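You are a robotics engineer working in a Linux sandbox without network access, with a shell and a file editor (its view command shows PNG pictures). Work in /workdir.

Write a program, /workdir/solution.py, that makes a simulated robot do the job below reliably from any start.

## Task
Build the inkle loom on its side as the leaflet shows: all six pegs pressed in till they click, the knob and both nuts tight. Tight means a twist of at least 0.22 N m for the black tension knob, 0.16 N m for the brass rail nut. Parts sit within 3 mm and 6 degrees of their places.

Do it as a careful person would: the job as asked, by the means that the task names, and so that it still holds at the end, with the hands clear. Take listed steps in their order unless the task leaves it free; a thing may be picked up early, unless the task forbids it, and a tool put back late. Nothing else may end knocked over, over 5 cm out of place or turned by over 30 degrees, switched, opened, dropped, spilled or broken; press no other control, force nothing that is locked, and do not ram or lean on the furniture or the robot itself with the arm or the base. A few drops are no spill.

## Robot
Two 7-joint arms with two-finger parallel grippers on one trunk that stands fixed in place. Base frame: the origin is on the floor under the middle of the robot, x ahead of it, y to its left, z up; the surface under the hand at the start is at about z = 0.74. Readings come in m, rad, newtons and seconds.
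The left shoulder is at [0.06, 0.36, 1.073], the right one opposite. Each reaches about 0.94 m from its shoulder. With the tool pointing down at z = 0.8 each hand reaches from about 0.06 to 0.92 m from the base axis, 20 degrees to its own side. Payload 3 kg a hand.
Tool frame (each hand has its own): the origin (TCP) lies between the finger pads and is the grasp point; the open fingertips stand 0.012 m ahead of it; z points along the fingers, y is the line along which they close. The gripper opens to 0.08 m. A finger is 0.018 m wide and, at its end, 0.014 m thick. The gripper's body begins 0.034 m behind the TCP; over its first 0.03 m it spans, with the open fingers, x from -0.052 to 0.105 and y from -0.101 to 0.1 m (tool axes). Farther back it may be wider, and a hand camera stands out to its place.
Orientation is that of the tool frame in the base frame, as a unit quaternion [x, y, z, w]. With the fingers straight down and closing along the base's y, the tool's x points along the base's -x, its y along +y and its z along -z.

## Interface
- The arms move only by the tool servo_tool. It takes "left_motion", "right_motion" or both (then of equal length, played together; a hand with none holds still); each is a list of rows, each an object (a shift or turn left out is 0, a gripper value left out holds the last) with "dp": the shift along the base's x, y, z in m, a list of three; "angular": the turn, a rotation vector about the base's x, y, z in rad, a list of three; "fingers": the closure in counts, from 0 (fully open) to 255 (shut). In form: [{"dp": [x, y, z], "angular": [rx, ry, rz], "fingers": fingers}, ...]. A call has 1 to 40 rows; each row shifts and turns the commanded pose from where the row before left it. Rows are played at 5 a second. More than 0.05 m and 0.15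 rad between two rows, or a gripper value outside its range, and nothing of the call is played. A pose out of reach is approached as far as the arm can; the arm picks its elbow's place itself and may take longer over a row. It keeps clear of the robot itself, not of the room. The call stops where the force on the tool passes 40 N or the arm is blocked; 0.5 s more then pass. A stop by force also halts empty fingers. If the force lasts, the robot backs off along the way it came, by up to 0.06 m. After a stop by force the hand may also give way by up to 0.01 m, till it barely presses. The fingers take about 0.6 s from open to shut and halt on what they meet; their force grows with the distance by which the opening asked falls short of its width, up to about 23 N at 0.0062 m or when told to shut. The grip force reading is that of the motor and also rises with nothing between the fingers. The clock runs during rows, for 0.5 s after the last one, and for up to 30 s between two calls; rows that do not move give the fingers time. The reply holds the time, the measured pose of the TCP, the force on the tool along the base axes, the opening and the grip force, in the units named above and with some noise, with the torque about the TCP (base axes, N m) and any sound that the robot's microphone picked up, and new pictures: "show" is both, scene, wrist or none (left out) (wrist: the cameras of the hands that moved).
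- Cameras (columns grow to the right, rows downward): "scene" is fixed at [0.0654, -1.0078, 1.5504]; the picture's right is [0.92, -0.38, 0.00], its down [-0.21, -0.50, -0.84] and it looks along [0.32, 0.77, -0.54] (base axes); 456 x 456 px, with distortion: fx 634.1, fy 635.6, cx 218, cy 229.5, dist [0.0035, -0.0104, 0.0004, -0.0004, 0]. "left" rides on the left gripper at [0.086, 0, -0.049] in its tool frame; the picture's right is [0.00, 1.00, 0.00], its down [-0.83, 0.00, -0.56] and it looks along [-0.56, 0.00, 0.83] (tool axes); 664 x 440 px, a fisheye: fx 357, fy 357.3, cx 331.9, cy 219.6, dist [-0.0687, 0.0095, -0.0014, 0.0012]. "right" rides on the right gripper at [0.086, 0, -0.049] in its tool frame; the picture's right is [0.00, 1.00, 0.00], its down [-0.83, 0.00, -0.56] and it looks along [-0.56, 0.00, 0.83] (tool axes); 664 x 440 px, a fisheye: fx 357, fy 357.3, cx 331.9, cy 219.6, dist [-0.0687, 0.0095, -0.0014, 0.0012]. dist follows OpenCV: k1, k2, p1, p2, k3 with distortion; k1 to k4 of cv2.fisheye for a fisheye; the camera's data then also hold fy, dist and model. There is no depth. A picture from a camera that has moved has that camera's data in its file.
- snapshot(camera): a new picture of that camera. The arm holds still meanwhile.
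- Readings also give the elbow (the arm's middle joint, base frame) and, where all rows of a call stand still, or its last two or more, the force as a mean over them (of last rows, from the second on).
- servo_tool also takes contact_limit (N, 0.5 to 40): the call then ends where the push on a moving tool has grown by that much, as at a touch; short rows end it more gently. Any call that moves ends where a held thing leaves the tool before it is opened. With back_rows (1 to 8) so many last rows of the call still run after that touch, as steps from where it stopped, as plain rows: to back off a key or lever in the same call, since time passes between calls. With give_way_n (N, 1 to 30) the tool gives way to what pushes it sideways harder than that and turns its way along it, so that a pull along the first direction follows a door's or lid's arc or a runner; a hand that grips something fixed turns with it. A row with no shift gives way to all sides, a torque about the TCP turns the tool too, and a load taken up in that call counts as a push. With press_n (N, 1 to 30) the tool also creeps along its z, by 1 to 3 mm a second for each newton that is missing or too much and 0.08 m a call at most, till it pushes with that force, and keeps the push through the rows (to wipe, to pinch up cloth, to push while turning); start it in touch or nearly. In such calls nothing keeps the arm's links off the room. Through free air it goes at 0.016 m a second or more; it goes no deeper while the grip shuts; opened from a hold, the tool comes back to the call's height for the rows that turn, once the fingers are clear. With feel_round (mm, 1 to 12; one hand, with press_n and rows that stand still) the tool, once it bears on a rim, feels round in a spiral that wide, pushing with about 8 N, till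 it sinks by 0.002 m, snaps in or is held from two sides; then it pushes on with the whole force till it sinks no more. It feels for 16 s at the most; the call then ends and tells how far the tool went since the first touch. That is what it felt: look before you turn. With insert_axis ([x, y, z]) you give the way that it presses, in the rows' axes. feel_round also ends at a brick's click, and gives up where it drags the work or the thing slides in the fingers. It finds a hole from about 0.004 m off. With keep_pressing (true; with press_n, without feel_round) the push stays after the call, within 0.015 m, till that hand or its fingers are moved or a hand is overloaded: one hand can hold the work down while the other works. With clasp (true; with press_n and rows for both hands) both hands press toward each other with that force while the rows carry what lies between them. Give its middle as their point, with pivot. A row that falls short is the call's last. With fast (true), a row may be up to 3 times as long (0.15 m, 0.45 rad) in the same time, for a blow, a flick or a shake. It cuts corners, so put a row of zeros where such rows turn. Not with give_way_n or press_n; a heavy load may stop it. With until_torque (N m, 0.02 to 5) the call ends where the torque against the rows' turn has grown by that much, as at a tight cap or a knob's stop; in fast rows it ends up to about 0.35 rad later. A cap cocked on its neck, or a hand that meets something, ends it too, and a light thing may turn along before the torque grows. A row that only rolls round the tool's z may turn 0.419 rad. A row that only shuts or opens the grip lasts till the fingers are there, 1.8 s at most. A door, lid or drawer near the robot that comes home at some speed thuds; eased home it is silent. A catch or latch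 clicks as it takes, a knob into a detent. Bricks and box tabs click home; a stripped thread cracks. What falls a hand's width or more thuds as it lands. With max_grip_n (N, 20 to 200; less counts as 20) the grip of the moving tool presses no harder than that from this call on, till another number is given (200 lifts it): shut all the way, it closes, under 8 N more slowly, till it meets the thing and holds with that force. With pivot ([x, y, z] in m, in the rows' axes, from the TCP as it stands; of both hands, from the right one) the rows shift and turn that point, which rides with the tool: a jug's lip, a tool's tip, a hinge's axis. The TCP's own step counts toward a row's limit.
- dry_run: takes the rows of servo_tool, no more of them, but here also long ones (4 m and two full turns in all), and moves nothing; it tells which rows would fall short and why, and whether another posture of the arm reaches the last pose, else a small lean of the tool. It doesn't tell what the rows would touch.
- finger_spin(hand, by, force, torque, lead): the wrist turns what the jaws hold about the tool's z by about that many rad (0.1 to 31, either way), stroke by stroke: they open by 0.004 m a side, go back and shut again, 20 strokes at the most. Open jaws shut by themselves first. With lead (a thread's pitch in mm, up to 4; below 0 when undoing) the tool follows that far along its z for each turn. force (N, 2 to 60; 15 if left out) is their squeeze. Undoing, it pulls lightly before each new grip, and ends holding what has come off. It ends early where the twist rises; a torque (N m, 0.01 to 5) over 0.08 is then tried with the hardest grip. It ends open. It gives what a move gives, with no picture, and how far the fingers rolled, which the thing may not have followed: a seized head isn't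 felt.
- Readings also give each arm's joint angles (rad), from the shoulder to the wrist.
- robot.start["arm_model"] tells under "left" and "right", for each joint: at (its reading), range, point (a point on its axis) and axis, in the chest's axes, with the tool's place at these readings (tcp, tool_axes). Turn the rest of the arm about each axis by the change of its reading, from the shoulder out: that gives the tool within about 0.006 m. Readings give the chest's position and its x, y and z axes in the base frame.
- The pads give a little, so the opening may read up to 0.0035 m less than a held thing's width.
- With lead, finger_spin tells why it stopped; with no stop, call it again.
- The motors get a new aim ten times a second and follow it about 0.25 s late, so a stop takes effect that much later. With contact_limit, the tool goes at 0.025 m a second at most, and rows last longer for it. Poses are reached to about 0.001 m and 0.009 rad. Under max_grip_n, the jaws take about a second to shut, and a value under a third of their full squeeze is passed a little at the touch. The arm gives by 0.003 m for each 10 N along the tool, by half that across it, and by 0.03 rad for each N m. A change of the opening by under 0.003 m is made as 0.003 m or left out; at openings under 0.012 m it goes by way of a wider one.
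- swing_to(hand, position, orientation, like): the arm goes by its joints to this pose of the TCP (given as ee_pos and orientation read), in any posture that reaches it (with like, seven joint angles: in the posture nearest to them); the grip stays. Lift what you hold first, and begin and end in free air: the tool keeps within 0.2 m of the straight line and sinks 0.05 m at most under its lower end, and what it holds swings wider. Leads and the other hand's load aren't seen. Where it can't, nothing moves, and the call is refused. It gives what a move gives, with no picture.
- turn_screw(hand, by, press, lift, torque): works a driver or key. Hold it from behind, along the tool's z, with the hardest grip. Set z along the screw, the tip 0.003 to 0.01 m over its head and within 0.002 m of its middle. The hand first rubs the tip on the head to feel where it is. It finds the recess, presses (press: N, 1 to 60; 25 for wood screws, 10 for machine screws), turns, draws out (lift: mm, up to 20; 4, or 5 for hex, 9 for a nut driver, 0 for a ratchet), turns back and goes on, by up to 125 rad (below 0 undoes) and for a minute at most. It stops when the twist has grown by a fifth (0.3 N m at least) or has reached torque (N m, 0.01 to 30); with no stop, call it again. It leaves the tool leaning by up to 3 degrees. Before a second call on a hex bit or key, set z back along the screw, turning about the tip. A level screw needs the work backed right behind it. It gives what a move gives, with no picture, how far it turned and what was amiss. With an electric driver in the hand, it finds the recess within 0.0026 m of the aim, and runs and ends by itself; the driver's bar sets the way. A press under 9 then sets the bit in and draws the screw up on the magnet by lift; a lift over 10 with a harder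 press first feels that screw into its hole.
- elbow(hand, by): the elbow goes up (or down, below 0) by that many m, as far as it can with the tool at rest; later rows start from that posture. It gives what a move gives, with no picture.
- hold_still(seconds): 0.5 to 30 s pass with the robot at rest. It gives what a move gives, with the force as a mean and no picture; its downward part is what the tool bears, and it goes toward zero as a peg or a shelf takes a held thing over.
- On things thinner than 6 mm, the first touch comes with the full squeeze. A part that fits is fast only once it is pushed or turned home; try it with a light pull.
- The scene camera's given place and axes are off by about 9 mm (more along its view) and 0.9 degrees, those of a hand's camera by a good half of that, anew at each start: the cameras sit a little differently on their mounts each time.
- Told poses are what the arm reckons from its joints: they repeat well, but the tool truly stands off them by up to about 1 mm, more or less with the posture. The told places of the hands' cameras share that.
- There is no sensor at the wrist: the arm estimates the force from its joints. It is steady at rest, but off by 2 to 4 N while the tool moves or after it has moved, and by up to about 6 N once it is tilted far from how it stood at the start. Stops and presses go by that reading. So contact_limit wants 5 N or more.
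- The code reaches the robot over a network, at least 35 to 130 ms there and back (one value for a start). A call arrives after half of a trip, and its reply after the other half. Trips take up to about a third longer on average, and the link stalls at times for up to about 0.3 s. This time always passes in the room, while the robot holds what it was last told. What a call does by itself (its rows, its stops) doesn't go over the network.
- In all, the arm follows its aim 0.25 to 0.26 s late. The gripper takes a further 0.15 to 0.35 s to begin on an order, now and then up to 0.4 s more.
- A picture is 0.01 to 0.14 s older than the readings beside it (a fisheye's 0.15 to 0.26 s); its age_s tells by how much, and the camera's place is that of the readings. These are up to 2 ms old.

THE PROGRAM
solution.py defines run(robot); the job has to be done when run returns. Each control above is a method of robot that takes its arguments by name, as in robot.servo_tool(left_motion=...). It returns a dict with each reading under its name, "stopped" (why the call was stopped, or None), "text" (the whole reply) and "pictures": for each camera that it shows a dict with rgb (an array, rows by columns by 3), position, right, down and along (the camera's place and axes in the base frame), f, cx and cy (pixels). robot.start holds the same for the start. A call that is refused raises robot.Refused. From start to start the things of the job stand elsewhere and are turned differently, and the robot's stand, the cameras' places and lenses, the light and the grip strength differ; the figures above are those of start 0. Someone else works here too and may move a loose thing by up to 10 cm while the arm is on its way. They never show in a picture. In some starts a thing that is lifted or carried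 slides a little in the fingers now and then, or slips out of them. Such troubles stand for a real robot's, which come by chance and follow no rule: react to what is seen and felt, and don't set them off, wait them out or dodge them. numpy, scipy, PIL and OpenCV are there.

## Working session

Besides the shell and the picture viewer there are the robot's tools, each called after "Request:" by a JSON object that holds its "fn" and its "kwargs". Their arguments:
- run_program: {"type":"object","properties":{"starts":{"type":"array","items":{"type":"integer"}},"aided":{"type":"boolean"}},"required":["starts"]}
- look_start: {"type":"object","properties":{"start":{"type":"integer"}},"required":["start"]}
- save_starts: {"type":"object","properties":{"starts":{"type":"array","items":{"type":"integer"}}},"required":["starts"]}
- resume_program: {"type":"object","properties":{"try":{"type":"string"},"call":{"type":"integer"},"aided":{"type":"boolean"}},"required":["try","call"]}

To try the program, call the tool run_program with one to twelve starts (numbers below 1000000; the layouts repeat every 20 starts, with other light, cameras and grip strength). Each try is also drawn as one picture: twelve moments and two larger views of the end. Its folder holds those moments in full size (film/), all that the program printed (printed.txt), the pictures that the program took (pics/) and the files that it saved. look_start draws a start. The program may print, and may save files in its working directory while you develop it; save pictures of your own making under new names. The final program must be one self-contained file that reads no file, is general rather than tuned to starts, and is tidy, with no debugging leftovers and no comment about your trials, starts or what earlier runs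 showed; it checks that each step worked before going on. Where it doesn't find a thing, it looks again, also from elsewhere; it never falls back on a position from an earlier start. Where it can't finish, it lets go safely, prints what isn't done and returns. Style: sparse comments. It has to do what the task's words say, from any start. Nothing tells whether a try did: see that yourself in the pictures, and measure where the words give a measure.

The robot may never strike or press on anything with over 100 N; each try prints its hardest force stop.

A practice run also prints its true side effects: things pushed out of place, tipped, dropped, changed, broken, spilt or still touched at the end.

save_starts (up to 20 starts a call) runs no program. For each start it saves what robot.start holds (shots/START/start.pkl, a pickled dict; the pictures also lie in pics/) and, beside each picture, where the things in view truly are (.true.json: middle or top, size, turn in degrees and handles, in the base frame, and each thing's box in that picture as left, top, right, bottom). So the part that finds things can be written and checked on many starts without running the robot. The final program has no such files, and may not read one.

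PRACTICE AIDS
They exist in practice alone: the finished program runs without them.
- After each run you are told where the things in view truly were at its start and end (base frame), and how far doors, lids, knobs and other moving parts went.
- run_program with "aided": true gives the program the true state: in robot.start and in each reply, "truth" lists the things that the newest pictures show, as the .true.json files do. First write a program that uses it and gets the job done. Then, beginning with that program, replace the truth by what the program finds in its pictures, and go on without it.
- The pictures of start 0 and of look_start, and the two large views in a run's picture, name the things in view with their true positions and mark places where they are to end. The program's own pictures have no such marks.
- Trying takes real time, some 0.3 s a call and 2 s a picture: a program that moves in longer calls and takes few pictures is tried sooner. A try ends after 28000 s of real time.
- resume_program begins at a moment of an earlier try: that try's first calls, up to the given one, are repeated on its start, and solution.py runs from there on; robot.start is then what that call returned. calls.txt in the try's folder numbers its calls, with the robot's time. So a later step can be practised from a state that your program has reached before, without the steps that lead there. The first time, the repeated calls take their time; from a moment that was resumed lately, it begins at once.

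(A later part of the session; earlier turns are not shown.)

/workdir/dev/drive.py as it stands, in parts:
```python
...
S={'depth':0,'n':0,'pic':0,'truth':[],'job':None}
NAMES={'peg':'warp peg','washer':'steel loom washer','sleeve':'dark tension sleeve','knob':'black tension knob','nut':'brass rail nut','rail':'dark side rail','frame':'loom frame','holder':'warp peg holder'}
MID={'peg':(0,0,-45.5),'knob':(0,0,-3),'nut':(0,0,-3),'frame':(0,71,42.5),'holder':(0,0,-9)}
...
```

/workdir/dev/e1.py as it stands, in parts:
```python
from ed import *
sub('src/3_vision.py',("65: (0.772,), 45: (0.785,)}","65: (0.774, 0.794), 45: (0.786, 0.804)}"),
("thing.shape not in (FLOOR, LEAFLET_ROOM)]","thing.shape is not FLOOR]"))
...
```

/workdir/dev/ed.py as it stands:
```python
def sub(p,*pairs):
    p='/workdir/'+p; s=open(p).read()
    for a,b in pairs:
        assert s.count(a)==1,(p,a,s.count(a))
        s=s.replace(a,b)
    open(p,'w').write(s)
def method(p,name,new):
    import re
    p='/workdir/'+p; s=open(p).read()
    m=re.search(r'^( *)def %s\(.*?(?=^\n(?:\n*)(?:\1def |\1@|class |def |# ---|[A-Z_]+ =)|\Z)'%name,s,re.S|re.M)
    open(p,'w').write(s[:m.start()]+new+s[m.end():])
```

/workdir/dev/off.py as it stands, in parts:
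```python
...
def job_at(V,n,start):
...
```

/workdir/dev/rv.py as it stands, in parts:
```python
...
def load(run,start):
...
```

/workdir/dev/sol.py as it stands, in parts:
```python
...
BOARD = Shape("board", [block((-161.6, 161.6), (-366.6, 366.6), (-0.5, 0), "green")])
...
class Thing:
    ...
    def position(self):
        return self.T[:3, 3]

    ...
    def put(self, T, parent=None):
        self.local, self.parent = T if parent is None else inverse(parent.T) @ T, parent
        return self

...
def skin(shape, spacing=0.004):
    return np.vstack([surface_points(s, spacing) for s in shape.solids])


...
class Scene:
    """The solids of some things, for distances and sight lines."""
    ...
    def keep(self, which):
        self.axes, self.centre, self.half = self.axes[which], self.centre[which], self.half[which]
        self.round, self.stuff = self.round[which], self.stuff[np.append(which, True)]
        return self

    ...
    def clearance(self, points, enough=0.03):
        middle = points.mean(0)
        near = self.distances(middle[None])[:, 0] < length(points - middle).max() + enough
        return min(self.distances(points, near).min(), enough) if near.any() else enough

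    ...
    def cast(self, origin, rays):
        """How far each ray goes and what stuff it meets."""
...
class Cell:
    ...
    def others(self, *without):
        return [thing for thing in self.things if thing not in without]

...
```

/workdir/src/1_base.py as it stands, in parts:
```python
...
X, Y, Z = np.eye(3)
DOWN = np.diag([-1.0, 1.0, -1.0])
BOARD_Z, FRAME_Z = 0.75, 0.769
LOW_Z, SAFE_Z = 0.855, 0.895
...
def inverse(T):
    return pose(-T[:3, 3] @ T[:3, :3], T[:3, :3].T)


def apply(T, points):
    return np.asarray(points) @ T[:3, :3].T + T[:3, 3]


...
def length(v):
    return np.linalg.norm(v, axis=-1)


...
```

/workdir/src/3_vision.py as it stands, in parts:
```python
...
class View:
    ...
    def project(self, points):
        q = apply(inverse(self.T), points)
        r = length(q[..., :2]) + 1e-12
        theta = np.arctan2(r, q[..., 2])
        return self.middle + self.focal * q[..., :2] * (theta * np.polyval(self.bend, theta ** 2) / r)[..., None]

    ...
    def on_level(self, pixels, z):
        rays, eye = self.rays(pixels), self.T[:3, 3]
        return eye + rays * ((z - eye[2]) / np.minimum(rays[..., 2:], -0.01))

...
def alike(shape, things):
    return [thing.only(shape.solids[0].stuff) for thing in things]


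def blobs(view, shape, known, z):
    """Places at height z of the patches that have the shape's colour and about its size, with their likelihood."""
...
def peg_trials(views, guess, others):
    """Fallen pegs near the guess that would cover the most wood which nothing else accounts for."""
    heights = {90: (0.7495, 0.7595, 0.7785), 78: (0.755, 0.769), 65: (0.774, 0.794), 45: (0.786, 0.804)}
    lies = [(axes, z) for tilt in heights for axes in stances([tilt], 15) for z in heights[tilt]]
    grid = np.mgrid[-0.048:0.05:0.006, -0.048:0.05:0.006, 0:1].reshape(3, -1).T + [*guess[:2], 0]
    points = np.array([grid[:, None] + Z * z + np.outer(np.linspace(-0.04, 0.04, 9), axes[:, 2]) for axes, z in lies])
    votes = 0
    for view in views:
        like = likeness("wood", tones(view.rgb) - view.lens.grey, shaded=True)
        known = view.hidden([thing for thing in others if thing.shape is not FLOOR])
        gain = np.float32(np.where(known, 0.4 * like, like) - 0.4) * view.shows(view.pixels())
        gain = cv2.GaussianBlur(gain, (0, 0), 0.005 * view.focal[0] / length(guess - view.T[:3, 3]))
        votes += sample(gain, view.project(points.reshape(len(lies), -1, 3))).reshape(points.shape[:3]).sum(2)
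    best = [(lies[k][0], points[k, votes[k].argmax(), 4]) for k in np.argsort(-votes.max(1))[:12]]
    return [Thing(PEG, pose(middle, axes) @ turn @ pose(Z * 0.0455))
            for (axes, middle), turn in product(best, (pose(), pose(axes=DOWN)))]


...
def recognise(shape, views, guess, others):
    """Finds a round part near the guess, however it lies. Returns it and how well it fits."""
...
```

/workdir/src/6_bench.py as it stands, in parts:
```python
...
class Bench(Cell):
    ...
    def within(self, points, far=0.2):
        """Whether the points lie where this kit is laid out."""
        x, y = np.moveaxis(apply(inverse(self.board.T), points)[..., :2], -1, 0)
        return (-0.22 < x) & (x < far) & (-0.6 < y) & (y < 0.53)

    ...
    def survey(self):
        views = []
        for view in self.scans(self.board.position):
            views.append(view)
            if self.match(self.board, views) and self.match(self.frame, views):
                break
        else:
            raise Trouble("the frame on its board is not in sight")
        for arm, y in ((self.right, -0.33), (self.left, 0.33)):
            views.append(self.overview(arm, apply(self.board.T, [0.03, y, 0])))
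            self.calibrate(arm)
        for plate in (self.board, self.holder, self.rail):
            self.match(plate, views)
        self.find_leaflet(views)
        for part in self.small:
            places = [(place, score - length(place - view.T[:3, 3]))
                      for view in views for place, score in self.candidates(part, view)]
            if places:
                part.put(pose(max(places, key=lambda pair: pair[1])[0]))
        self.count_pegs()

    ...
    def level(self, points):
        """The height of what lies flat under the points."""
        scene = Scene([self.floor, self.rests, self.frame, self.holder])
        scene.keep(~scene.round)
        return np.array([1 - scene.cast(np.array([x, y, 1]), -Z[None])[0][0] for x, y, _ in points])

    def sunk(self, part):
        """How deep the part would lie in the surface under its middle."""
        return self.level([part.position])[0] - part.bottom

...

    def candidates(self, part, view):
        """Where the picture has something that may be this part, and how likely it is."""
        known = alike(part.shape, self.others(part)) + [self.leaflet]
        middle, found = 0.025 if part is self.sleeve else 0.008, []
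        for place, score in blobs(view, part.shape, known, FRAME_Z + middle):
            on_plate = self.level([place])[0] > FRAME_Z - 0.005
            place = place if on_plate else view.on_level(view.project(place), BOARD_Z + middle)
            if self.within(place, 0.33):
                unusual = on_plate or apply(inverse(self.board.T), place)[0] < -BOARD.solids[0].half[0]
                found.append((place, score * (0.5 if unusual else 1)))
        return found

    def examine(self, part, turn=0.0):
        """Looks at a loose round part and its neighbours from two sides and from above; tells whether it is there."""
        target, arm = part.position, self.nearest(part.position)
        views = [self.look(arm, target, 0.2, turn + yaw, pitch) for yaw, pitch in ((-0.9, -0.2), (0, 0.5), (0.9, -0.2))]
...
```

```bash
cd /workdir; sed -n 528,612p runs/038_start141/log.txt | cut -c1-170; sed -n 190,304p runs/038_start144/log.txt | cut -c1-170
```

```text
   fit nut q0.83 moved [-0.1 -0.   0.1] turn [-0. -0. -0.] err[-0.8 -0.   0.3] tilt 0.0/0 p134
   q nut 0.87
   q nut 0.80
    #1142 servo_tool right [ 661.2 -227.1  765.4] F [-0.1, -0.6, 1.5] Tz 0.14 w 0.023 
 engage right (-160, 0) [#1143 p134 t1554]
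INJECTED DROP nut [545.3 188.2 911.4] #1148
   #1149 servo_tool right [545.3 188.3 911.3] F [0.0, 0.2, 1.2] Tz 0.14 w 0.0 
  TROUBLE the nut slipped out of the fingers [#1149 p134]
recover nut (-160, 0) [#1149 p134 t1563]
 find_plate frame [#1149 p134 t1563]
  match frame [#1157 p135 t1576]
   fit frame q0.81 moved [ 5.  -4.5  0.1] turn [ 0.  -0.   1.8] err[-1.1 -0.8 -0.4] tilt 0.0/0 p135
   -> True
 gauge nut (-160, 0) 0.350 [#1167 p137 t1587]
  fit frame q0.79 moved [ 0.2  0.7 -0. ] turn [-0. -0. -0.] err[-0.9 -0.2 -0.4] tilt 0.0/0 p137
  fit_best nut q0.08 moved [-10.4 159.6 108. ] turn [ 0.1 -0. ] err[ -2.2 -16.2   1.1] tilt 0.1/92 p137
 gauge nut (-160, 0) 0.350 [#1167 p137 t1587]
  fit frame q0.81 moved [ 0.3 -0.4 -0.1] turn [-0.  -0.   0.2] err[-0.7 -0.4 -0.5] tilt 0.0/0 p137
  fit_best nut q0.13 moved [-10.6 159.4 108.9] turn [ 0.1 -0.3] err[ -2.1 -16.8   2. ] tilt 0.3/92 p137
screw_on nut (-160, 0) [#1167 p137 t1587]
 fetch nut (-160, 0) [#1167 p137 t1587]
  find nut [#1167 p137 t1587]
   examine nut [#1167 p137 t1587]
    recognise nut q0.05 [560.7 219.9 753.1] err[  13.3   16.2 -122.5] tilt 27.2/92
    recognise nut q0.00 [545.4 188.2 750.5] err[  -2.6  -16.8 -125.5] tilt 0.0/92
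    recognise nut q0.05 [560.7 219.9 753.1] err[  13.3   16.2 -122.5] tilt 27.2/92
    -> False
   recognise nut q0.48 [550.6 259.4 761.7] err[   4.6   55.8 -113. ] tilt 54.5/92
   examine nut 0.700 [#1189 p141 t1614]
    recognise nut q0.00 [551.2 260.6 763.2] err[   1.9   56.2 -112.4] tilt 29.6/92
    -> False
   recognise nut q0.49 [591.  266.5 762.3] err[  45.3   63.2 -111.5] tilt 74.3/92
   examine nut 0 [#1212 p145 t1638]
    recognise nut q0.00 [590.2 264.2 762.2] err[  42.3   59.2 -113.8] tilt 2.3/92
    -> False
   recognise nut q0.00 [548.2 139.3 780.5] err[  0.2 -65.7 -95.5] tilt 0.0/92
   recognise nut q0.00 [594.1 124.9 760.3] err[  46.1  -80.1 -115.7] tilt 0.0/92
   TROUBLE the nut is not in sight [#1253 p152]
recover nut (-160, 0) [#1253 p152 t1681]
 find_plate frame [#1253 p152 t1681]
  match frame [#1261 p153 t1692]
   fit frame q0.82 moved [ 5.  -4.6  0.1] turn [ 0.  -0.   1.8] err[-1.1 -1.  -0.4] tilt 0.0/0 p153
   -> True
screw_on nut (-160, 0) [#1261 p153 t1692]
 fetch nut (-160, 0) [#1261 p153 t1692]
  find nut [#1261 p153 t1692]
   recognise nut q0.48 [590.9 266.9 760.5] err[  42.5   64.2 -114.3] tilt 52.6/92
   examine nut 0.700 [#1266 p154 t1697]
    recognise nut q0.08 [507.9 164.7 772.9] err[ -41.2  -39.6 -102.7] tilt 27.3/92
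    recognise nut q0.00 [592.  266.2 762. ] err[  43.9   61.  -113.9] tilt 4.5/92
    recognise nut q0.08 [507.9 164.7 772.9] err[ -41.2  -39.6 -102.7] tilt 27.3/92
    -> False
   posture left [-0.  -0.5 -0.7  2.6 -0.4  1.   0.2] off [ 0.7 -0.1 -0.7 -0.  -0.4  0.1  0.3] gap 0.499
   recognise nut q0.41 [550.5 261.1 757.4] err[   4.6   57.2 -117.4] tilt 53.2/92
   examine nut -0.700 [#1300 p159 t1741]
    recognise nut q0.00 [550.7 260.8 757.1] err[   2.7   55.7 -118.9] tilt 2.8/92
    -> False
   recognise nut q0.00 [593.6 124.4 760.3] err[  45.6  -80.6 -115.7] tilt 0.0/92
   posture left [-0.1 -0.5 -0.6  2.6 -0.3  1.   0.2] off [ 0.6 -0.1 -0.6 -0.  -0.3  0.   0.2] gap 0.498
   recognise nut q0.00 [549.  139.8 780.6] err[  1.  -65.2 -95.4] tilt 0.0/92
   TROUBLE the nut is not in sight [#1338 p165]
recover nut (-160, 0) [#1338 p165 t1786]
 find_plate frame [#1338 p165 t1786]
  match frame [#1343 p166 t1791]
   fit frame q0.82 moved [ 4.9 -4.6  0.1] turn [ 0.  -0.   1.7] err[-1.3 -0.9 -0.4] tilt 0.0/0 p166
   -> True
screw_on nut (-160, 0) [#1343 p166 t1791]
 fetch nut (-160, 0) [#1343 p166 t1791]
  find nut [#1343 p166 t1791]
   recognise nut q0.43 [588.2 265.2 762.8] err[  39.1   62.1 -112.2] tilt 47.0/92
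   examine nut 0.700 [#1348 p167 t1795]
    recognise nut q0.00 [589.2 264.4 762.8] err[  41.1   59.5 -113.2] tilt 2.4/92
    -> False
   posture left [ 0.2 -0.6 -0.9  2.5 -0.5  1.   0.4] off [ 0.9 -0.2 -0.9 -0.  -0.5  0.1  0.4] gap 0.499
   recognise nut q0.42 [550.8 261.  758.1] err[   4.9   57.3 -116.6] tilt 56.4/92
   examine nut -0.700 [#1382 p172 t1835]
    recognise nut q0.00 [550.3 259.3 758.4] err[   2.4   54.2 -117.6] tilt 3.3/92
    -> False
   recognise nut q0.00 [593.7 125.  760.3] err[  45.7  -80.  -115.7] tilt 0.0/92
   posture left [ 0.1 -0.5 -0.8  2.6 -0.4  1.   0.3] off [ 0.8 -0.2 -0.8 -0.  -0.4  0.1  0.3] gap 0.499
   recognise nut q0.00 [549.6 140.  780.6] err[  1.6 -65.  -95.4] tilt 0.0/92
   TROUBLE the nut is not in sight [#1420 p178]
GAVE UP nut the nut is not in sight
screw_on nut (160, 0) [#1420 p178 t1876]
 fetch nut (160, 0) [#1420 p178 t1876]
 engage left (65, 0) [#337 p40 t368]
  sight_peg left [#337 p40 t368]
INJECTED DROP peg [562.9 381.4 981.8] #341
    #342 servo_tool left [562.5 381.4 982.2] F [0.3, -1.1, 0.2] Tz 0.18 w 0.0 
   TROUBLE the peg slipped out of the fingers [#342 p40]
recover peg (65, 0) [#342 p40 t374]
 find_plate frame [#342 p40 t374]
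  match frame [#347 p41 t381]
   fit frame q0.60 moved [-1.4  2.1 -0.2] turn [ 0.  -0.  -1.6] err[-0.4  3.6 -0.7] tilt 0.0/0 p41
   -> True
 count_pegs [#347 p41 t381]
  find_plate holder [#347 p41 t381]
   match holder [#352 p42 t387]
    fit holder q0.68 moved [-1.8  1.8 -0.1] turn [0.  0.  0.3] err[-1.8  2.8 -0.1] tilt 0.0/0 p42
    -> True
  fit holder q0.55 moved [ 0.1 -1.9 -0.5] turn [0. 0. 0.] err[-1.7  1.  -0.6] tilt 0.0/0 p44
  fit peg q0.01 moved [-0.5  0.1  0. ] turn [0.1 0.3 0. ] err[-82.2  17.4 -12.1] tilt 0.4/0 p44
  fit peg q0.01 moved [ 0.2  0.3 -0. ] turn [ 0.1 -0.1  0. ] err[-21.2  17.8 -12.1] tilt 0.2/0 p44
  fit peg q0.01 moved [ 0.   0.1 -0. ] turn [0. 0. 0.] err[-81.8  72.3 -12.1] tilt 0.0/0 p44
  fit peg q0.02 moved [0.  0.4 0.1] turn [ 0.2 -0.  -0. ] err[ 38.5  18.4 -12. ] tilt 0.2/0 p44
  fit peg q0.02 moved [0.1 0.1 0. ] turn [ 0.2  0.  -0. ] err[-61.7   1.8  -0. ] tilt 0.2/0 p44
  fit peg q0.54 moved [ 0.4 -0.4 -0.5] turn [ 0.3 -0.2 -0. ] err[-1.3  1.6 -0.6] tilt 0.3/0 p44
  find peg [#362 p44 t397]
   examine peg [#362 p44 t397]
    recognise peg q0.09 [553.7 391.8 824.5] err[  3.5  -6.8 -27.7] tilt 30.4/0
    recognise peg q0.09 [555.1 390.4 824.7] err[  5.1  -8.8 -27.2] tilt 31.3/0
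    recognise peg q0.09 [553.8 391.7 824.3] err[  3.6  -6.9 -28. ] tilt 30.2/0
    recognise peg q0.17 [513.4 300.9 820.7] err[-68.6 -98.  -30.5] tilt 32.8/0
    recognise peg q0.09 [555.  390.2 823.2] err[  4.8  -8.4 -29. ] tilt 30.4/0
    recognise washer q0.03 [568.6 375.2 752.3] err[ 93.6 498.2  -5.7] tilt 23.4/0
    recognise sleeve q0.04 [502.2 323.2 769.6] err[ 20.2 610.2  15.6] tilt 16.4/90
    recognise knob q0.07 [543.8 390.6 760.7] err[-110.   600.7    0.4] tilt 40.3/0
    -> False
   recognise peg q0.38 [576.1 360.3 770.6] err[ 0.4 -1.  -2.8] tilt 150.5/0
   examine peg 0.700 [#385 p48 t431]
    recognise peg q0.06 [559.6 381.1 835.2] err[ 25.6  -3.4 -10.9] tilt 43.3/0
    recognise peg q0.08 [616.9 374.7 772.4] err[23.5 -3.1 -5.2] tilt 141.1/0
    recognise peg q0.09 [614.4 374.9 774.9] err[20.4 -2.8 -3.2] tilt 140.2/0
    recognise peg q0.08 [562.2 381.4 852.5] err[22.4 -2.9  1.8] tilt 34.0/0
    recognise sleeve q0.03 [556.1 230.5 784.2] err[ 74.1 517.5  30.2] tilt 72.4/90
    recognise knob q0.03 [579.8 443.6 787.6] err[-76.1 656.9  27.7] tilt 50.9/0
    -> False
   posture left [ 0.5 -0.1 -0.7  2.1 -0.1  1.6 -0.1] off [ 0.7 -0.  -0.7 -0.  -0.   0.   0. ] gap 0.418
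   recognise peg q0.49 [551.6 390.4 843.5] err[14.5 -4.1 -2.7] tilt 43.1/0
   examine peg 0 [#408 p52 t461]
    posture left [ 0.7 -0.2 -0.9  2.6  0.1  0.6 -1.1] off [ 0.9 -0.1 -0.9  0.  -0.2 -0.   0.2] gap 0.304
    posture left [ 0.6  0.5 -0.8  1.8  0.3  1.5 -0.2] off [ 0.7  0.1 -0.8 -0.   0.3  0.  -0.2] gap 0.322
    posture left [ 1.1 -0.2 -1.   2.5 -0.5  0.7  1.4] off [ 1.  -0.1 -1.  -0.  -0.2  0.1  0.2] gap 0.286
    recognise peg q0.08 [544.1 401.1 768.1] err[-2.2  1.3 -7.9] tilt 144.4/0
    recognise peg q0.08 [535.4 412.7 768.9] err[-13.2  13.3  -5.9] tilt 147.1/0
    recognise peg q0.09 [535.3 412.4 768.9] err[-13.2  13.1  -5.8] tilt 147.3/0
    recognise peg q0.08 [566.6 378.3 847.9] err[-16.1  16.1  -2.6] tilt 34.7/0
    recognise washer q0.04 [523.1 463.3 777.9] err[ 48.1 586.3  19.9] tilt 23.6/0
    recognise sleeve q0.04 [487.5 322.7 763.9] err[  5.5 609.7   9.9] tilt 90.0/90
    recognise knob q0.05 [544.7 397.5 759.9] err[-110.1  609.4    4.7] tilt 162.6/0
    -> False
   posture left [ 0.9  0.5 -0.7  1.5  0.4  1.8  0.2] off [ 0.6  0.1 -0.7 -0.   0.2  0.1 -0.2] gap 0.440
   recognise peg q0.15 [532.8 461.3 751.1] err[-52.7 -12.1 -14.9] tilt 140.4/0
   recognise peg q0.24 [ 347.9 -274.1  760. ] err[-235.2 -226.6  -43. ] tilt 90.0/1
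   recognise peg q0.23 [ 355.8 -273.2  778.3] err[-227.1 -225.7  -24.7] tilt 90.0/1
   examine peg -0.700 [#428 p56 t489]
    posture left [ 0.3 -0.6 -0.9  2.5 -0.6  1.1  0.4] off [ 1.  -0.3 -0.9 -0.  -0.6  0.1  0.4] gap 0.487
    recognise peg q0.07 [ 331.3 -329.7  811.6] err[-264.3 -369.7   -2.6] tilt 75.8/1
    recognise peg q0.08 [ 332.  -246.8  768.3] err[-250.  -199.3  -34.7] tilt 90.0/1
    recognise peg q0.26 [ 333.4 -267.   742.7] err[-248.6 -219.5  -60.3] tilt 90.0/1
    recognise washer q0.03 [ 297.5 -290.2  762.5] err[-177.5 -167.2    4.5] tilt 0.0/0
    recognise sleeve q0.67 [ 480.9 -286.7  753.4] err[-1.1  0.3 -0.6] tilt 90.0/90
    recognise knob q0.09 [ 449.2 -258.4  759.2] err[-204.8  -48.7   -0.7] tilt 50.0/0
    -> False
   examine peg -0.700 [#448 p59 t525]
    recognise peg q0.06 [ 333.7 -232.   756.3] err[-249.7 -189.   -27. ] tilt 115.6/1
    recognise peg q0.12 [ 341.5 -163.   809.8] err[-241.9 -190.8  -27.5] tilt 41.0/1
    recognise peg q0.27 [ 333.5 -266.9  742.8] err[-248.5 -219.4  -60.2] tilt 90.0/1
    recognise washer q0.02 [ 302.  -286.3  735. ] err[-173.  -163.3  -23. ] tilt 26.1/0
    recognise sleeve q0.61 [ 480.5 -287.5  755.2] err[-1.5 -0.5  1.2] tilt 90.0/90
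    recognise knob q0.08 [ 453.1 -258.9  759.4] err[-198.6  -47.5   -0.4] tilt 52.6/0
    -> False
   recognise peg q0.03 [ 301.2 -279.8  753.5] err[-275.4 -319.1  -31.3] tilt 113.5/1
   recognise peg q0.31 [560.2 378.3 817.6] err[ 13.7  31.6 -18.9] tilt 58.9/0
   examine peg 0.700 [#475 p63 t575]
    posture left [ 0.6 -0.1 -0.7  2.7 -0.1  0.4 -0.2] off [ 0.7 -0.  -0.7  0.  -0.2 -0.   0.2] gap 0.267
    posture left [ 0.5  0.4 -0.7  1.9  0.5  1.4  0.3] off [ 0.6  0.1 -0.7 -0.   0.2  0.1 -0.2] gap 0.311
    posture left [ 1.   0.1 -0.9  2.4 -0.2  0.6  1.6] off [ 0.9  0.  -0.9  0.   0.1 -0.  -0.1] gap 0.254
    recognise peg q0.09 [555.3 381.4 818.1] err[ 32.7  -2.4 -10.9] tilt 69.4/0
    recognise peg q0.09 [555.  381.5 814.6] err[ 33.1  -2.4 -12.4] tilt 72.0/0
    recognise peg q0.09 [531.3 386.5 778.7] err[-4.2  0.3 -0. ] tilt 138.8/0
    recognise peg q0.09 [531.6 386.1 778.1] err[-5.6  0.5  0.9] tilt 141.7/0
    recognise washer q0.03 [533.5 458.4 777.9] err[ 58.5 581.4  19.9] tilt 0.0/0
    recognise sleeve q0.03 [577.4 266.6 775.2] err[ 95.4 553.6  21.2] tilt 110.6/90
    recognise knob q0.11 [539.5 388.  755.6] err[-114.4  597.7   -4.3] tilt 50.2/0
    -> False
   posture left [ 0.5 -0.8 -1.1  2.5 -0.8  1.2  0.6] off [ 1.2 -0.5 -1.1 -0.1 -0.8  0.3  0.6] gap 0.498
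   recognise peg q0.39 [339.6  69.  739.4] err[-242.3   25.5  -63.6] tilt 90.0/1
   examine peg 0 [#498 p67 t608]
    posture left [ 2.1 -0.4 -1.5  2.7 -0.7  0.6 -0.5] off [ 1.3 -0.3 -1.5 -0.  -0.7  0.1  0.5] gap 0.290
    posture left [ 1.8  0.5 -1.   2.2  0.4  1.2 -0.3] off [ 1.   0.2 -1.  -0.   0.4  0.1 -0.3] gap 0.265
    posture left [ 1.9 -0.1 -1.1  2.8 -0.3  0.4  1.2] off [ 1.  -0.1 -1.1 -0.  -0.3  0.   0.2] gap 0.335
    recognise peg q0.28 [332.5 130.4 737. ] err[-248.1  -78.1  -66. ] tilt 90.0/0
    recognise peg q0.28 [332.5 126.2 737. ] err[-248.1  -82.3  -66. ] tilt 90.0/0
    recognise peg q0.27 [333.5 -11.  736.6] err[-248.7   36.5  -66.4] tilt 90.0/1
    recognise washer q0.05 [357.7 120.2 741.2] err[-117.3  243.2  -16.8] tilt 0.0/0
    recognise sleeve q0.08 [438.  123.6 790.2] err[-44.  410.6  36.2] tilt 90.0/90
    recognise knob q0.14 [361.1 -29.5 736.3] err[-295.8  183.1  -22.4] tilt 77.1/0
    -> False
   swing [#522 p70 t644]
   recognise peg q0.24 [333.4 351.7 749.3] err[-231.1  -74.5  -69.2] tilt 83.1/0
   examine peg -0.700 [#532 p71 t655]
    recognise peg q0.18 [331.6 504.8 741.9] err[-232.9   78.3  -71.1] tilt 90.0/0
    recognise peg q0.18 [331.5 530.8 742.2] err[-233.1  104.3  -70.8] tilt 90.0/0
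    recognise peg q0.25 [333.2 248.7 741.6] err[-231.6  -87.   -75.5] tilt 84.8/0
    recognise sleeve q0.08 [313.7 437.3 748.4] err[-168.3  724.3   -5.6] tilt 90.0/90
    recognise knob q0.03 [320.8 342.2 761.7] err[-336.2  554.1    3.7] tilt 90.0/0
    -> False
   TROUBLE the peg is not in sight [#552 p74]
recover peg (65, 0) [#552 p74 t680]
```

```bash
cd /workdir/dev; python rv.py raw 38:141:137,138,139,140,141,142
```

```text
(no output)
```

View /workdir/dev/a.png

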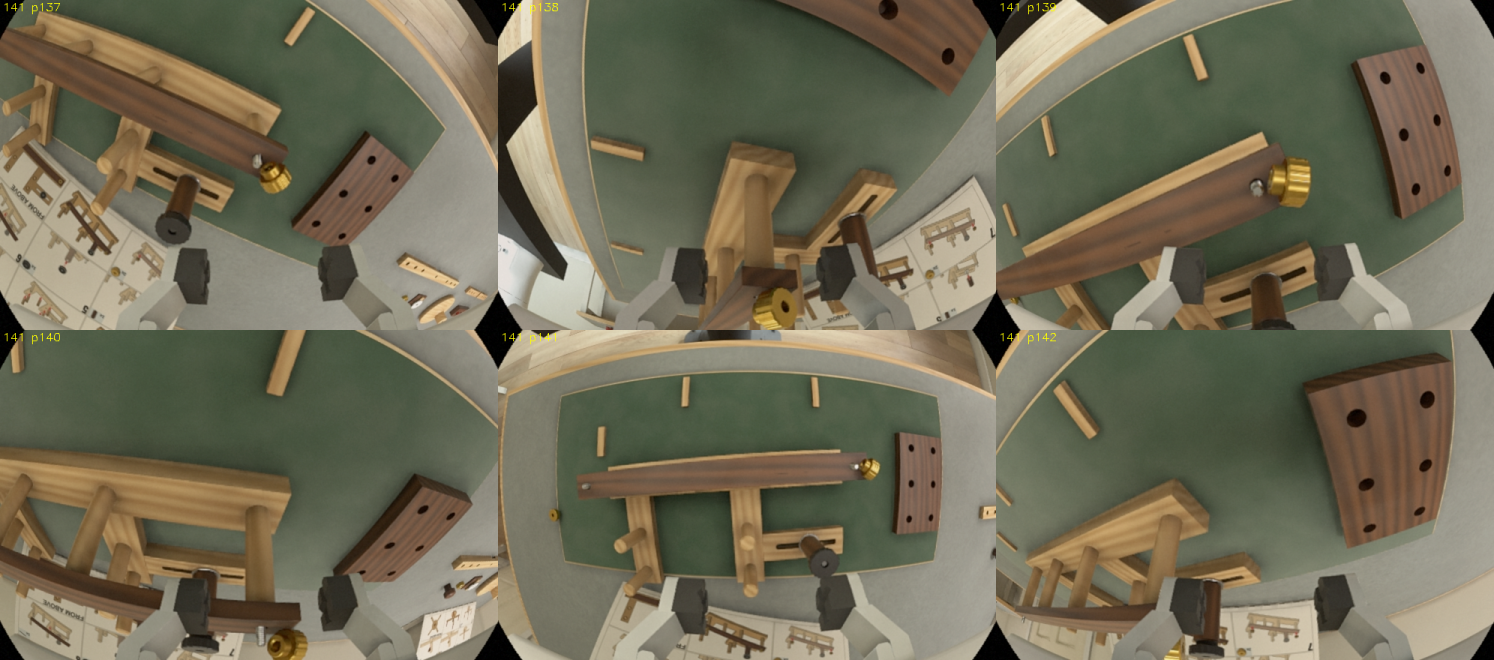

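```bash
cd /workdir; sed -n 98,235p runs/038_start149/log.txt | grep -v "fit peg q0.0\|posture" | cut -c1-150; cd dev; python rv.py raw 38:149:32,45,55 38:144:46 38:152:70 38:157:46
```

```text
 engage left (-35, 82) [#208 p26 t224]
  sight_peg left [#208 p26 t224]
INJECTED DROP peg [549.3  56.2 985.8] #212
    #213 servo_tool left [549.2  56.3 985.5] F [-0.4, -0.5, 1.5] Tz 0.16 w 0.0 
   TROUBLE the peg slipped out of the fingers [#213 p26]
recover peg (-35, 82) [#213 p26 t231]
 find_plate frame [#213 p26 t231]
  match frame [#221 p27 t245]
   fit frame q0.79 moved [0.7 0.1 0.2] turn [ 0.  -0.   0.8] err[-0.4 -0.6 -0.3] tilt 0.0/0 p27
   -> True
 count_pegs [#221 p27 t245]
  find_plate holder [#221 p27 t245]
   match holder [#229 p28 t256]
    fit holder q0.87 moved [-0.1 -0.4  0.1] turn [-0.  -0.   0.9] err[-1.1 -1.4  0.1] tilt 0.0/0 p28
    -> True
  fit holder q0.73 moved [0.1 0.1 0.1] turn [ 0.  0. -0.] err[-1.  -1.3  0.2] tilt 0.0/0 p30
  fit peg q0.57 moved [-0.3  0.2 -0.1] turn [-0.2 -0.1  0. ] err[-0.8 -0.8  0.5] tilt 0.2/0 p30
  fit peg q0.58 moved [-0.2  0.2 -0.5] turn [-0.2  0.   0. ] err[-0.7 -0.7  0.1] tilt 0.2/0 p30
  fit peg q0.52 moved [-0.2  0.3 -0. ] turn [-0.  -0.2 -0. ] err[-0.4 -0.6  0.6] tilt 0.2/0 p30
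  find peg [#239 p30 t267]
   examine peg [#239 p30 t267]
    recognise peg q0.39 [553.2 -68.3 759.3] err[-1.2 -1.9  0.3] tilt 90.0/90
    recognise sleeve q0.06 [558.8  72.9 759.5] err[-20.2 495.9 -25.5] tilt 90.0/0
    -> True
   examine peg [#256 p33 t286]
    swing [#275 p35 t311]
    recognise peg q0.39 [552.8 -67.9 759.1] err[-1.5 -1.5  0.1] tilt 90.0/90
    recognise washer q0.01 [ 678.1 -120.4  756.4] err[242.1 205.6  -1.6] tilt 18.9/0
    recognise sleeve q0.03 [536.5 -47.2 770.7] err[-42.5 375.8 -14.3] tilt 12.5/0
    recognise knob q0.05 [657.5 -65.5 755.2] err[182.9 400.3   5.7] tilt 59.1/0
    -> True
press_in peg (-35, 82) [#282 p36 t320]
 fetch peg (-35, 82) [#282 p36 t320]
  find peg [#282 p36 t320]
   examine peg [#282 p36 t320]
    recognise peg q0.43 [552.6 -68.2 759.3] err[-1.6 -1.8  0.3] tilt 90.0/90
    recognise washer q0.01 [ 676.5 -119.1  739. ] err[240.5 206.9 -19. ] tilt 9.9/0
    recognise sleeve q0.02 [531.7 -45.1 782.2] err[-47.3 377.9  -2.8] tilt 78.5/0
    -> True
  make_room peg [#300 p39 t343]
   slide [#300 p39 t343]
    fit frame q0.75 moved [ 0.2 -0.5 -0.4] turn [-0.  0. -0.] err[-0.1 -1.1 -0.7] tilt 0.0/0 p40
    fit frame q0.68 moved [-0.3  0.4  0.4] turn [0. 0. 0.] err[-0.5 -0.8 -0.3] tilt 0.0/0 p41
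     #320 servo_tool left [637.3  58.7 843.7] F [0.0, 2.1, 1.6] Tz 0.35 w 0.0189 
     #321 servo_tool right [ 586.2 -256.8  844.3] F [-0.5, -1.4, 0.3] Tz -0.01 w 0.0189 
    find_plate frame [#324 p41 t396]
     match frame [#334 p42 t412]
      fit frame q0.79 moved [-0.   1.2  0.1] turn [ 0.  -0.  -0.2] err[-0.8 -1.  -0.4] tilt 0.0/0 p42
      -> True
  find peg [#334 p42 t412]
   examine peg [#334 p42 t412]
    recognise peg q0.37 [552.1 -68.5 759.4] err[-1.6 -1.3  0.4] tilt 90.0/90
    recognise sleeve q0.08 [533.6  10.2 787.6] err[-45.4 433.2   2.6] tilt 90.0/0
    -> True
  make_room peg [#351 p45 t430]
   TROUBLE the fingers can't get at the peg [#351 p45]
recover peg (-35, 82) [#351 p45 t430]
 find_plate frame [#351 p45 t430]
  match frame [#357 p46 t446]
   fit frame q0.78 moved [-0.2  1.2  0. ] turn [ 0.  -0.  -0.2] err[-0.9 -0.9 -0.5] tilt 0.0/0 p46
   -> True
 count_pegs [#357 p46 t446]
  find_plate holder [#357 p46 t446]
   match holder [#365 p47 t457]
    fit holder q0.88 moved [ 0.2 -0.3  0.1] turn [-0.  -0.   0.8] err[-0.8 -1.3  0.1] tilt 0.0/0 p47
    -> True
  fit holder q0.73 moved [-0.2  0.2  0.1] turn [0. 0. 0.] err[-1.  -1.1  0.2] tilt 0.0/0 p49
  fit peg q0.58 moved [-0.5  0.3 -0.1] turn [-0.2 -0.2  0. ] err[-0.9 -0.5  0.6] tilt 0.2/0 p49
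  fit peg q0.57 moved [-0.2  0.1 -0.5] turn [ 0.1  0.1 -0. ] err[-0.7 -0.4  0.2] tilt 0.1/0 p49
  fit peg q0.51 moved [-0.4  0.1 -0.3] turn [ 0.1 -0.3 -0. ] err[-0.5 -0.5  0.4] tilt 0.3/0 p49
  find peg [#375 p49 t468]
   examine peg [#375 p49 t468]
    swing [#393 p51 t490]
    recognise peg q0.36 [552.3 -68.3 759.1] err[-1.4 -1.1  0.1] tilt 90.0/90
    recognise washer q0.06 [ 669.2 -120.8  750.3] err[233.2 205.2  -7.7] tilt 0.0/0
    recognise sleeve q0.03 [539.6   7.2 776.3] err[-39.4 430.2  -8.7] tilt 90.0/0
    recognise knob q0.04 [660.7 -32.8 764.8] err[185.8 433.6  16.5] tilt 84.5/0
    -> True
press_in peg (-35, 82) [#400 p52 t498]
 fetch peg (-35, 82) [#400 p52 t498]
  find peg [#400 p52 t498]
   examine peg [#400 p52 t498]
    recognise peg q0.35 [552.  -68.7 759.3] err[-1.6 -1.5  0.3] tilt 90.0/90
    recognise sleeve q0.09 [550.2  18.4 769.4] err[-28.8 441.4 -15.6] tilt 90.0/0
    -> True
  make_room peg [#418 p55 t522]
   TROUBLE the fingers can't get at the peg [#418 p55]
recover peg (-35, 82) [#418 p55 t522]
 find_plate frame [#418 p55 t522]
  match frame [#424 p56 t537]
   fit frame q0.78 moved [0. 1. 0.] turn [ 0.  -0.  -0.2] err[-0.7 -1.1 -0.5] tilt 0.0/0 p56
   -> True
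 count_pegs [#424 p56 t537]
  find_plate holder [#424 p56 t537]
   match holder [#432 p57 t550]
    fit holder q0.89 moved [-0.2 -0.2  0.1] turn [-0.  -0.   0.9] err[-1.2 -1.2  0.1] tilt 0.0/0 p57
    -> True
  fit holder q0.74 moved [0.3 0.1 0. ] turn [ 0.   0.  -0.1] err[-0.9 -1.1  0.1] tilt 0.0/0 p59
  fit peg q0.60 moved [-0.3  0.2 -0.1] turn [-0.1 -0.1  0. ] err[-0.6 -0.6  0.6] tilt 0.2/0 p59
  fit peg q0.56 moved [-0.2  0.2 -0.4] turn [-0.2  0.1  0. ] err[-0.6 -0.6  0.2] tilt 0.2/0 p59
  fit peg q0.55 moved [-0.2  0.1 -0.3] turn [-0.1 -0.4 -0. ] err[-0.2 -0.6  0.3] tilt 0.4/0 p59
  find peg [#442 p59 t560]
   examine peg [#442 p59 t560]
    recognise peg q0.34 [552.  -68.4 759. ] err[-1.7 -1.2 -0. ] tilt 90.0/90
    recognise sleeve q0.08 [534.6  11.4 786.4] err[-44.4 434.4   1.4] tilt 90.0/0
    recognise knob q0.09 [692.3 -17.8 754.2] err[219.  447.8   3.6] tilt 28.3/0
    -> True
press_in peg (-35, 82) [#462 p62 t585]
 fetch peg (-35, 82) [#462 p62 t585]
  find peg [#462 p62 t585]
   examine peg [#462 p62 t585]
    recognise peg q0.34 [551.9 -68.3 759.5] err[-1.8 -1.1  0.5] tilt 90.0/90
    recognise washer q0.06 [ 669.2 -120.5  750.4] err[233.2 205.5  -7.6] tilt 0.0/0
    recognise sleeve q0.03 [539.4   4.6 773. ] err[-39.6 427.6 -12. ] tilt 90.0/0
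    -> True
  make_room peg [#480 p65 t608]
   TROUBLE the fingers can't get at the peg [#480 p65]
GAVE UP peg the fingers can't get at the peg
```

View /workdir/dev/a.png

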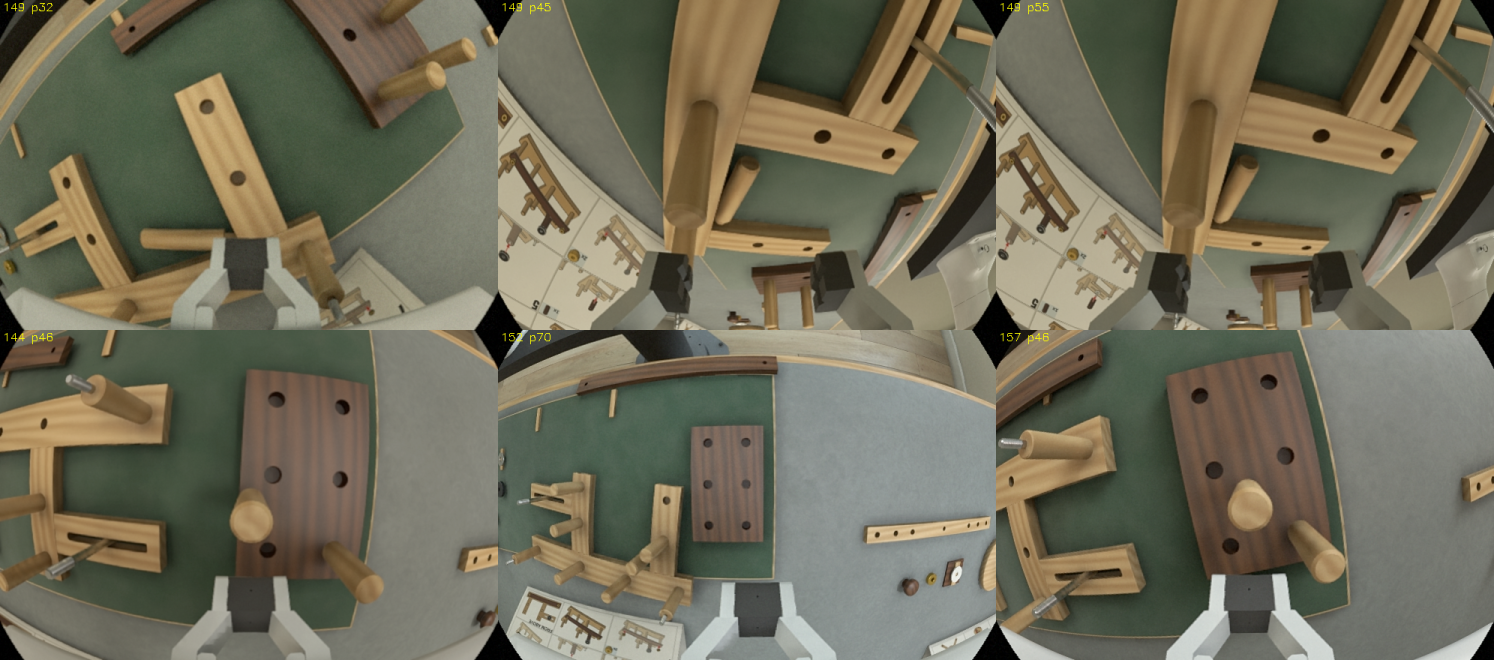

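```bash
cd /workdir; rm -rf src_038; cp -r src src_038; cat dev/ed.py; cat build.sh; cat dev/t31.py; cat dev/t24.py; cat dev/drops.py
```

```text
def sub(p,*pairs):
    p='/workdir/'+p; s=open(p).read()
    for a,b in pairs:
        assert s.count(a)==1,(p,a,s.count(a))
        s=s.replace(a,b)
    open(p,'w').write(s)
def method(p,name,new):
    import re
    p='/workdir/'+p; s=open(p).read()
    m=re.search(r'^( *)def %s\(.*?(?=^\n(?:\n*)(?:\1def |\1@|class |def |# ---|[A-Z_]+ =)|\Z)'%name,s,re.S|re.M)
    open(p,'w').write(s[:m.start()]+new+s[m.end():])
#!/bin/bash
cat /workdir/src/[0-9]_*.py > /workdir/dev/sol.py
from off import *
np.set_printoptions(precision=3,suppress=True,linewidth=200)
V=load(37,136); j=job_at(V,25,136)
t=[x for x in V[24].truth if x['name']=='warp peg' and x['centre'][2]<0.79][0]; print(t)
views=[V[23],V[24],V[25]]
peg=min(j.pegs,key=lambda p:length(p.position-t['centre'])); peg.parent=None
best=(0,None)
for yaw in np.radians(np.arange(0,360,10)):
    axes=rot(Z*yaw)@rot(Y*np.pi/2); th=Thing(PEG,pose(t['centre']+axes[:,2]*0.0455,axes))
    q=fit(th,views,j.others(peg),(6,6,6,20,20,20),(12,12,6,4,3,2))
    if q>0.2: print(np.degrees(yaw).round(),round(q,2),th.axis,(apply(th.T,[0,0,-0.0455])-t['centre'])*1000)
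    if q>best[0]: best=q,th
peg.put(best[1].T)
for m in (2,1.2,0.5):
    j.margin=m*MM
    G=[g for gs in j.grasps(peg) for g in gs]; print(m,len(G))
    for g in G[:8]: print(g.arm.side,round(g.lean,2),g.local[:3,3],round(g.merit,2))
from rv import *
from multiprocessing import Pool
np.set_printoptions(precision=1,suppress=True,linewidth=200)
D=pickle.load(open('/workdir/data/rec.pkl','rb'))
MID={'peg':(0,0,-45.5),'knob':(0,0,-3),'nut':(0,0,-3)}
def prep(d):
    import copy
    vs=[copy.copy(v) for v in d['views']]
    for v in vs: v.rgb=v.rgb.astype(np.float32)
    return vs,[Thing(shape_of(o.shape.name,o.T,d['others'][0].T),o.T) for o in d['others']]
def one(k):
    d=D[k]; vs,others=prep(d); shape=SH[d['name']]
    g=np.array(d['truth']['centre'])+np.random.RandomState(k).normal(0,0.003,3)
    t,q=recognise(shape,vs,g,others)
    e=(apply(t.T,np.array(MID.get(d['name'],(0,0,0)))*MM)-d['truth']['centre'])*1000
    tilt=np.degrees(angle(t.axis,Z)); dt=abs(tilt-d['truth']['tilt'])
    if d['name'] in('washer','sleeve','peg'): dt=min(dt,abs(180-tilt-d['truth']['tilt']))
    return k,q,e,tilt,dt
if __name__=='__main__':
    cv2.setNumThreads(1)
    ks=[k for k,d in enumerate(D) if len(sys.argv)<2 or d['name'] in sys.argv[1:]]
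    R=Pool(2).map(one,ks); Q={}
    for k,q,e,tilt,dt in R:
        d=D[k]; bad=q<0.36 or length(e)>3.5 or dt>8
        if bad: print(k,d['id'],d['name'],'q%.2f'%q,e,'tilt %.0f/%d'%(tilt,d['truth']['tilt']))
        else: Q.setdefault((d['name'],int(round(d['truth']['tilt']/45)*45)),[]).append(q)
    for k in sorted(Q): print(k,len(Q[k]),'min %.2f mean %.2f'%(min(Q[k]),np.mean(Q[k])))
import re,sys,glob
for f in sorted(glob.glob('/workdir/runs/*/log.txt')):
    L=open(f).read().split('\n')
    for i,l in enumerate(L):
        m=re.search(r'TROUBLE the (\w+) (slipped|is not where)',l)
        if m and m[1] not in ('frame','holder'):
            nxt=[x.strip() for x in L[i+1:i+140] if re.search(r'recognise %s q0\.[3-9]'%m[1],x)]
            res=[x.strip() for x in L[i+1:i+220] if 'TROUBLE' in x or re.match(r' *pick ',x)]
            p=re.search(r'\[ *\S+ +\S+ +\S+ *\]',L[i-1])
            print(f.split('/')[-2],m[1],m[2][:4],re.sub(' +',' ',p[0]) if p and m[2]=='slipped' else '','->',re.sub(r' +',' ',re.sub(r'err\[.*?\]','',nxt[0][10:])) if nxt else '','|',res[0][:32] if res else '')
```

```bash
cd /workdir/dev; cat > e50.py <<'EOF'
from ed import *
sub('src/3_vision.py',
("""    heights = {90: (0.7495, 0.7595, 0.7785), 78: (0.755, 0.769), 65: (0.774, 0.794), 45: (0.786, 0.804)}
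""","""    heights = {90: (0.7495, 0.7595, 0.7785), 78: (0.755, 0.769), 65: (0.774, 0.794), 45: (0.786, 0.804),
               0: (0.7955, 0.804, 0.8135)}
"""))
sub('src/1_base.py',("BOARD_Z, FRAME_Z = 0.75, 0.769","BOARD_Z, FRAME_Z, RAIL_Z = 0.75, 0.769, 0.861"))
method('src/6_bench.py','level','''    def level(self, point):
        """The height of what lies flat under the point."""
        scene, start = Scene([self.floor, self.rests, self.frame, self.holder, self.rail]), point + 0.04 * Z
        return start[2] - scene.keep(~scene.round).cast(start, -Z[None])[0][0]
''')
sub('src/6_bench.py',("self.level([part.position])[0] - part.bottom","self.level(part.position) - part.bottom"))
method('src/6_bench.py','candidates','''    def candidates(self, part, view):
        """Where the picture has something that may be this part, and how likely it is."""
        known = alike(part.shape, self.others(part)) + [self.leaflet]
        middle, found = 0.025 if part is self.sleeve else 0.008, []
        for place, score in blobs(view, part.shape, known, FRAME_Z + middle):
            high, low = (view.on_level(view.project(place), z + middle) for z in (RAIL_Z, BOARD_Z))
            if self.level(high) > RAIL_Z - 0.005:
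                found.append((high, 0.5 * score))
            on_plate = self.level(place) > FRAME_Z - 0.005
            place = place if on_plate else low
            if self.within(place, 0.33):
                unusual = on_plate or apply(inverse(self.board.T), place)[0] < -BOARD.solids[0].half[0]
                found.append((place, score * (0.5 if unusual else 1)))
        return found
''')
EOF
python e50.py; ../build.sh; grep -n "level(" ../src/*.py
cat > t33.py <<'EOF'
from off import *
import time
np.set_printoptions(precision=3,suppress=True,linewidth=200)
def case(run,start,name,c,triples,singles):
    V=load(run,start); n0=triples[0][0] if triples else singles[0]; j=job_at(V,n0,start); j.leaflet.put(V[n0].things[2].T).shape=V[n0].things[2].shape
    c=np.array(c); P=[t for t in j.things if t.shape.name==name and t.position[2]<0.76]; part=P[0]; part.put(part.T); mid=[0,0,-0.0455 if name=='peg' else -0.003]
    for ns in triples:
        vs=[V[n] for n in ns]; G=sorted([(min(length(p-part.position),0.05)-0.02*s,p) for v in vs for p,s in j.candidates(part,v) if length(p-part.position)<0.14],key=lambda x:x[0])
        for _,p in G[:4]:
            t,q=recognise(part.shape,vs,p,j.others(part)); print(start,ns,p,round(q,2),(apply(t.T,mid)-c)*1000,t.axis,'sunk',round(j.sunk(t),4),Scene(j.others(part)).clearance(apply(t.T,skin(t.shape))))
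    for n in singles:
        for p,s in sorted(j.candidates(part,V[n]),key=lambda x:-x[1])[:10]:
            t,q=recognise(part.shape,[V[n]],p,j.others(part))
            if q>0.1: print(start,n,p,round(s,2),round(q,2),(apply(t.T,mid)-c)*1000,t.axis)
def tr(run,start,n):
    print([ (x['centre'],x['tilt']) for x in load(run,start)[n].truth if x['name'] in('warp peg','brass rail nut')])
if __name__=='__main__':
    tr(38,144,46); tr(38,152,70); tr(38,157,46); tr(38,141,141)
EOF
python t33.py; grep -n "examine peg" ../runs/038_start15[27]/log.txt | head -20;  grep -n "examine peg" ../runs/038_start157/log.txt | head
```

```text
../src/3_vision.py:49:    def on_level(self, pixels, z):
../src/3_vision.py:312:        place = view.on_level(middles[k], z)
../src/6_bench.py:97:    def level(self, point):
../src/6_bench.py:104:        return self.level(part.position) - part.bottom
../src/6_bench.py:114:            high, low = (view.on_level(view.project(place), z + middle) for z in (RAIL_Z, BOARD_Z))
../src/6_bench.py:115:            if self.level(high) > RAIL_Z - 0.005:
../src/6_bench.py:117:            on_plate = self.level(place) > FRAME_Z - 0.005
[([0.644, 0.164, 0.803], 2), ([0.645, -0.002, 0.803], 0), ([0.565, 0.381, 0.813], 0), ([0.582, -0.002, 0.803], 1), ([0.605, 0.452, 0.801], 0), ([0.581, 0.163, 0.803], 0), ([0.676, -0.147, 0.758], 0), ([0.541, -0.157, 0.758], 0)]
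[([0.652, 0.099, 0.803], 0), ([0.639, 0.0, 0.803], 0), ([0.581, 0.175, 0.803], 0), ([0.557, 0.012, 0.803], 1), ([0.596, 0.157, 0.814], 0), ([0.495, 0.02, 0.803], 0), ([0.567, -0.323, 0.758], 0), ([0.42, -0.319, 0.758], 0)]
[([0.592, -0.009, 0.803], 1), ([0.586, -0.173, 0.803], 0), ([0.521, 0.251, 0.813], 0), ([0.523, -0.171, 0.803], 0), ([0.561, 0.283, 0.801], 0), ([0.444, -0.103, 0.803], 0), ([0.606, -0.263, 0.758], 0), ([0.572, -0.385, 0.758], 0)]
[([0.7, 0.074, 0.803], 0), ([0.711, -0.09, 0.802], 0), ([0.562, -0.035, 0.803], 0), ([0.648, -0.095, 0.803], 0), ([0.556, 0.065, 0.803], 1), ([0.637, 0.07, 0.803], 0), ([0.548, 0.205, 0.873], 92), ([0.627, -0.294, 0.758], 0)]
../runs/038_start152/log.txt:115:   examine peg [#224 p29 t257]
../runs/038_start152/log.txt:125:   examine peg [#249 p32 t292]
../runs/038_start152/log.txt:134:   examine peg [#267 p35 t317]
../runs/038_start152/log.txt:153:   examine peg [#326 p41 t416]
../runs/038_start152/log.txt:305:   examine peg [#611 p66 t763]
../runs/038_start152/log.txt:313:   examine peg 0.700 [#634 p70 t792]
../runs/038_start152/log.txt:332:   examine peg 0 [#665 p74 t840]
../runs/038_start152/log.txt:341:   examine peg 0 [#683 p77 t864]
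../runs/038_start152/log.txt:350:   examine peg 0.700 [#717 p82 t911]
../runs/038_start152/log.txt:353:   examine peg 0.700 [#734 p85 t933]
../runs/038_start152/log.txt:357:   examine peg 0 [#758 p89 t962]
../runs/038_start152/log.txt:368:   examine peg -0.700 [#794 p93 t1016]
../runs/038_start152/log.txt:376:   examine peg -0.700 [#814 p96 t1040]
../runs/038_start152/log.txt:412:   examine peg 0.700 [#869 p104 t1129]
../runs/038_start152/log.txt:416:   examine peg 0.700 [#886 p107 t1150]
../runs/038_start152/log.txt:425:   examine peg 0 [#913 p111 t1184]
../runs/038_start152/log.txt:436:   examine peg 0 [#938 p114 t1226]
../runs/038_start152/log.txt:458:   examine peg -0.700 [#962 p118 t1271]
../runs/038_start152/log.txt:466:   examine peg -0.700 [#980 p121 t1298]
../runs/038_start152/log.txt:471:   examine peg 0.700 [#1006 p125 t1338]
208:   examine peg [#392 p44 t420]
225:   examine peg -0.700 [#428 p50 t462]
232:   examine peg -0.700 [#446 p53 t486]
251:   examine peg 0.700 [#469 p57 t521]
257:   examine peg 0.700 [#487 p60 t542]
264:   examine peg 0 [#513 p64 t573]
273:   examine peg -0.700 [#538 p68 t614]
314:   examine peg 0.700 [#584 p76 t682]
324:   examine peg 0.700 [#609 p79 t714]
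330:   examine peg 0 [#639 p83 t752]
```

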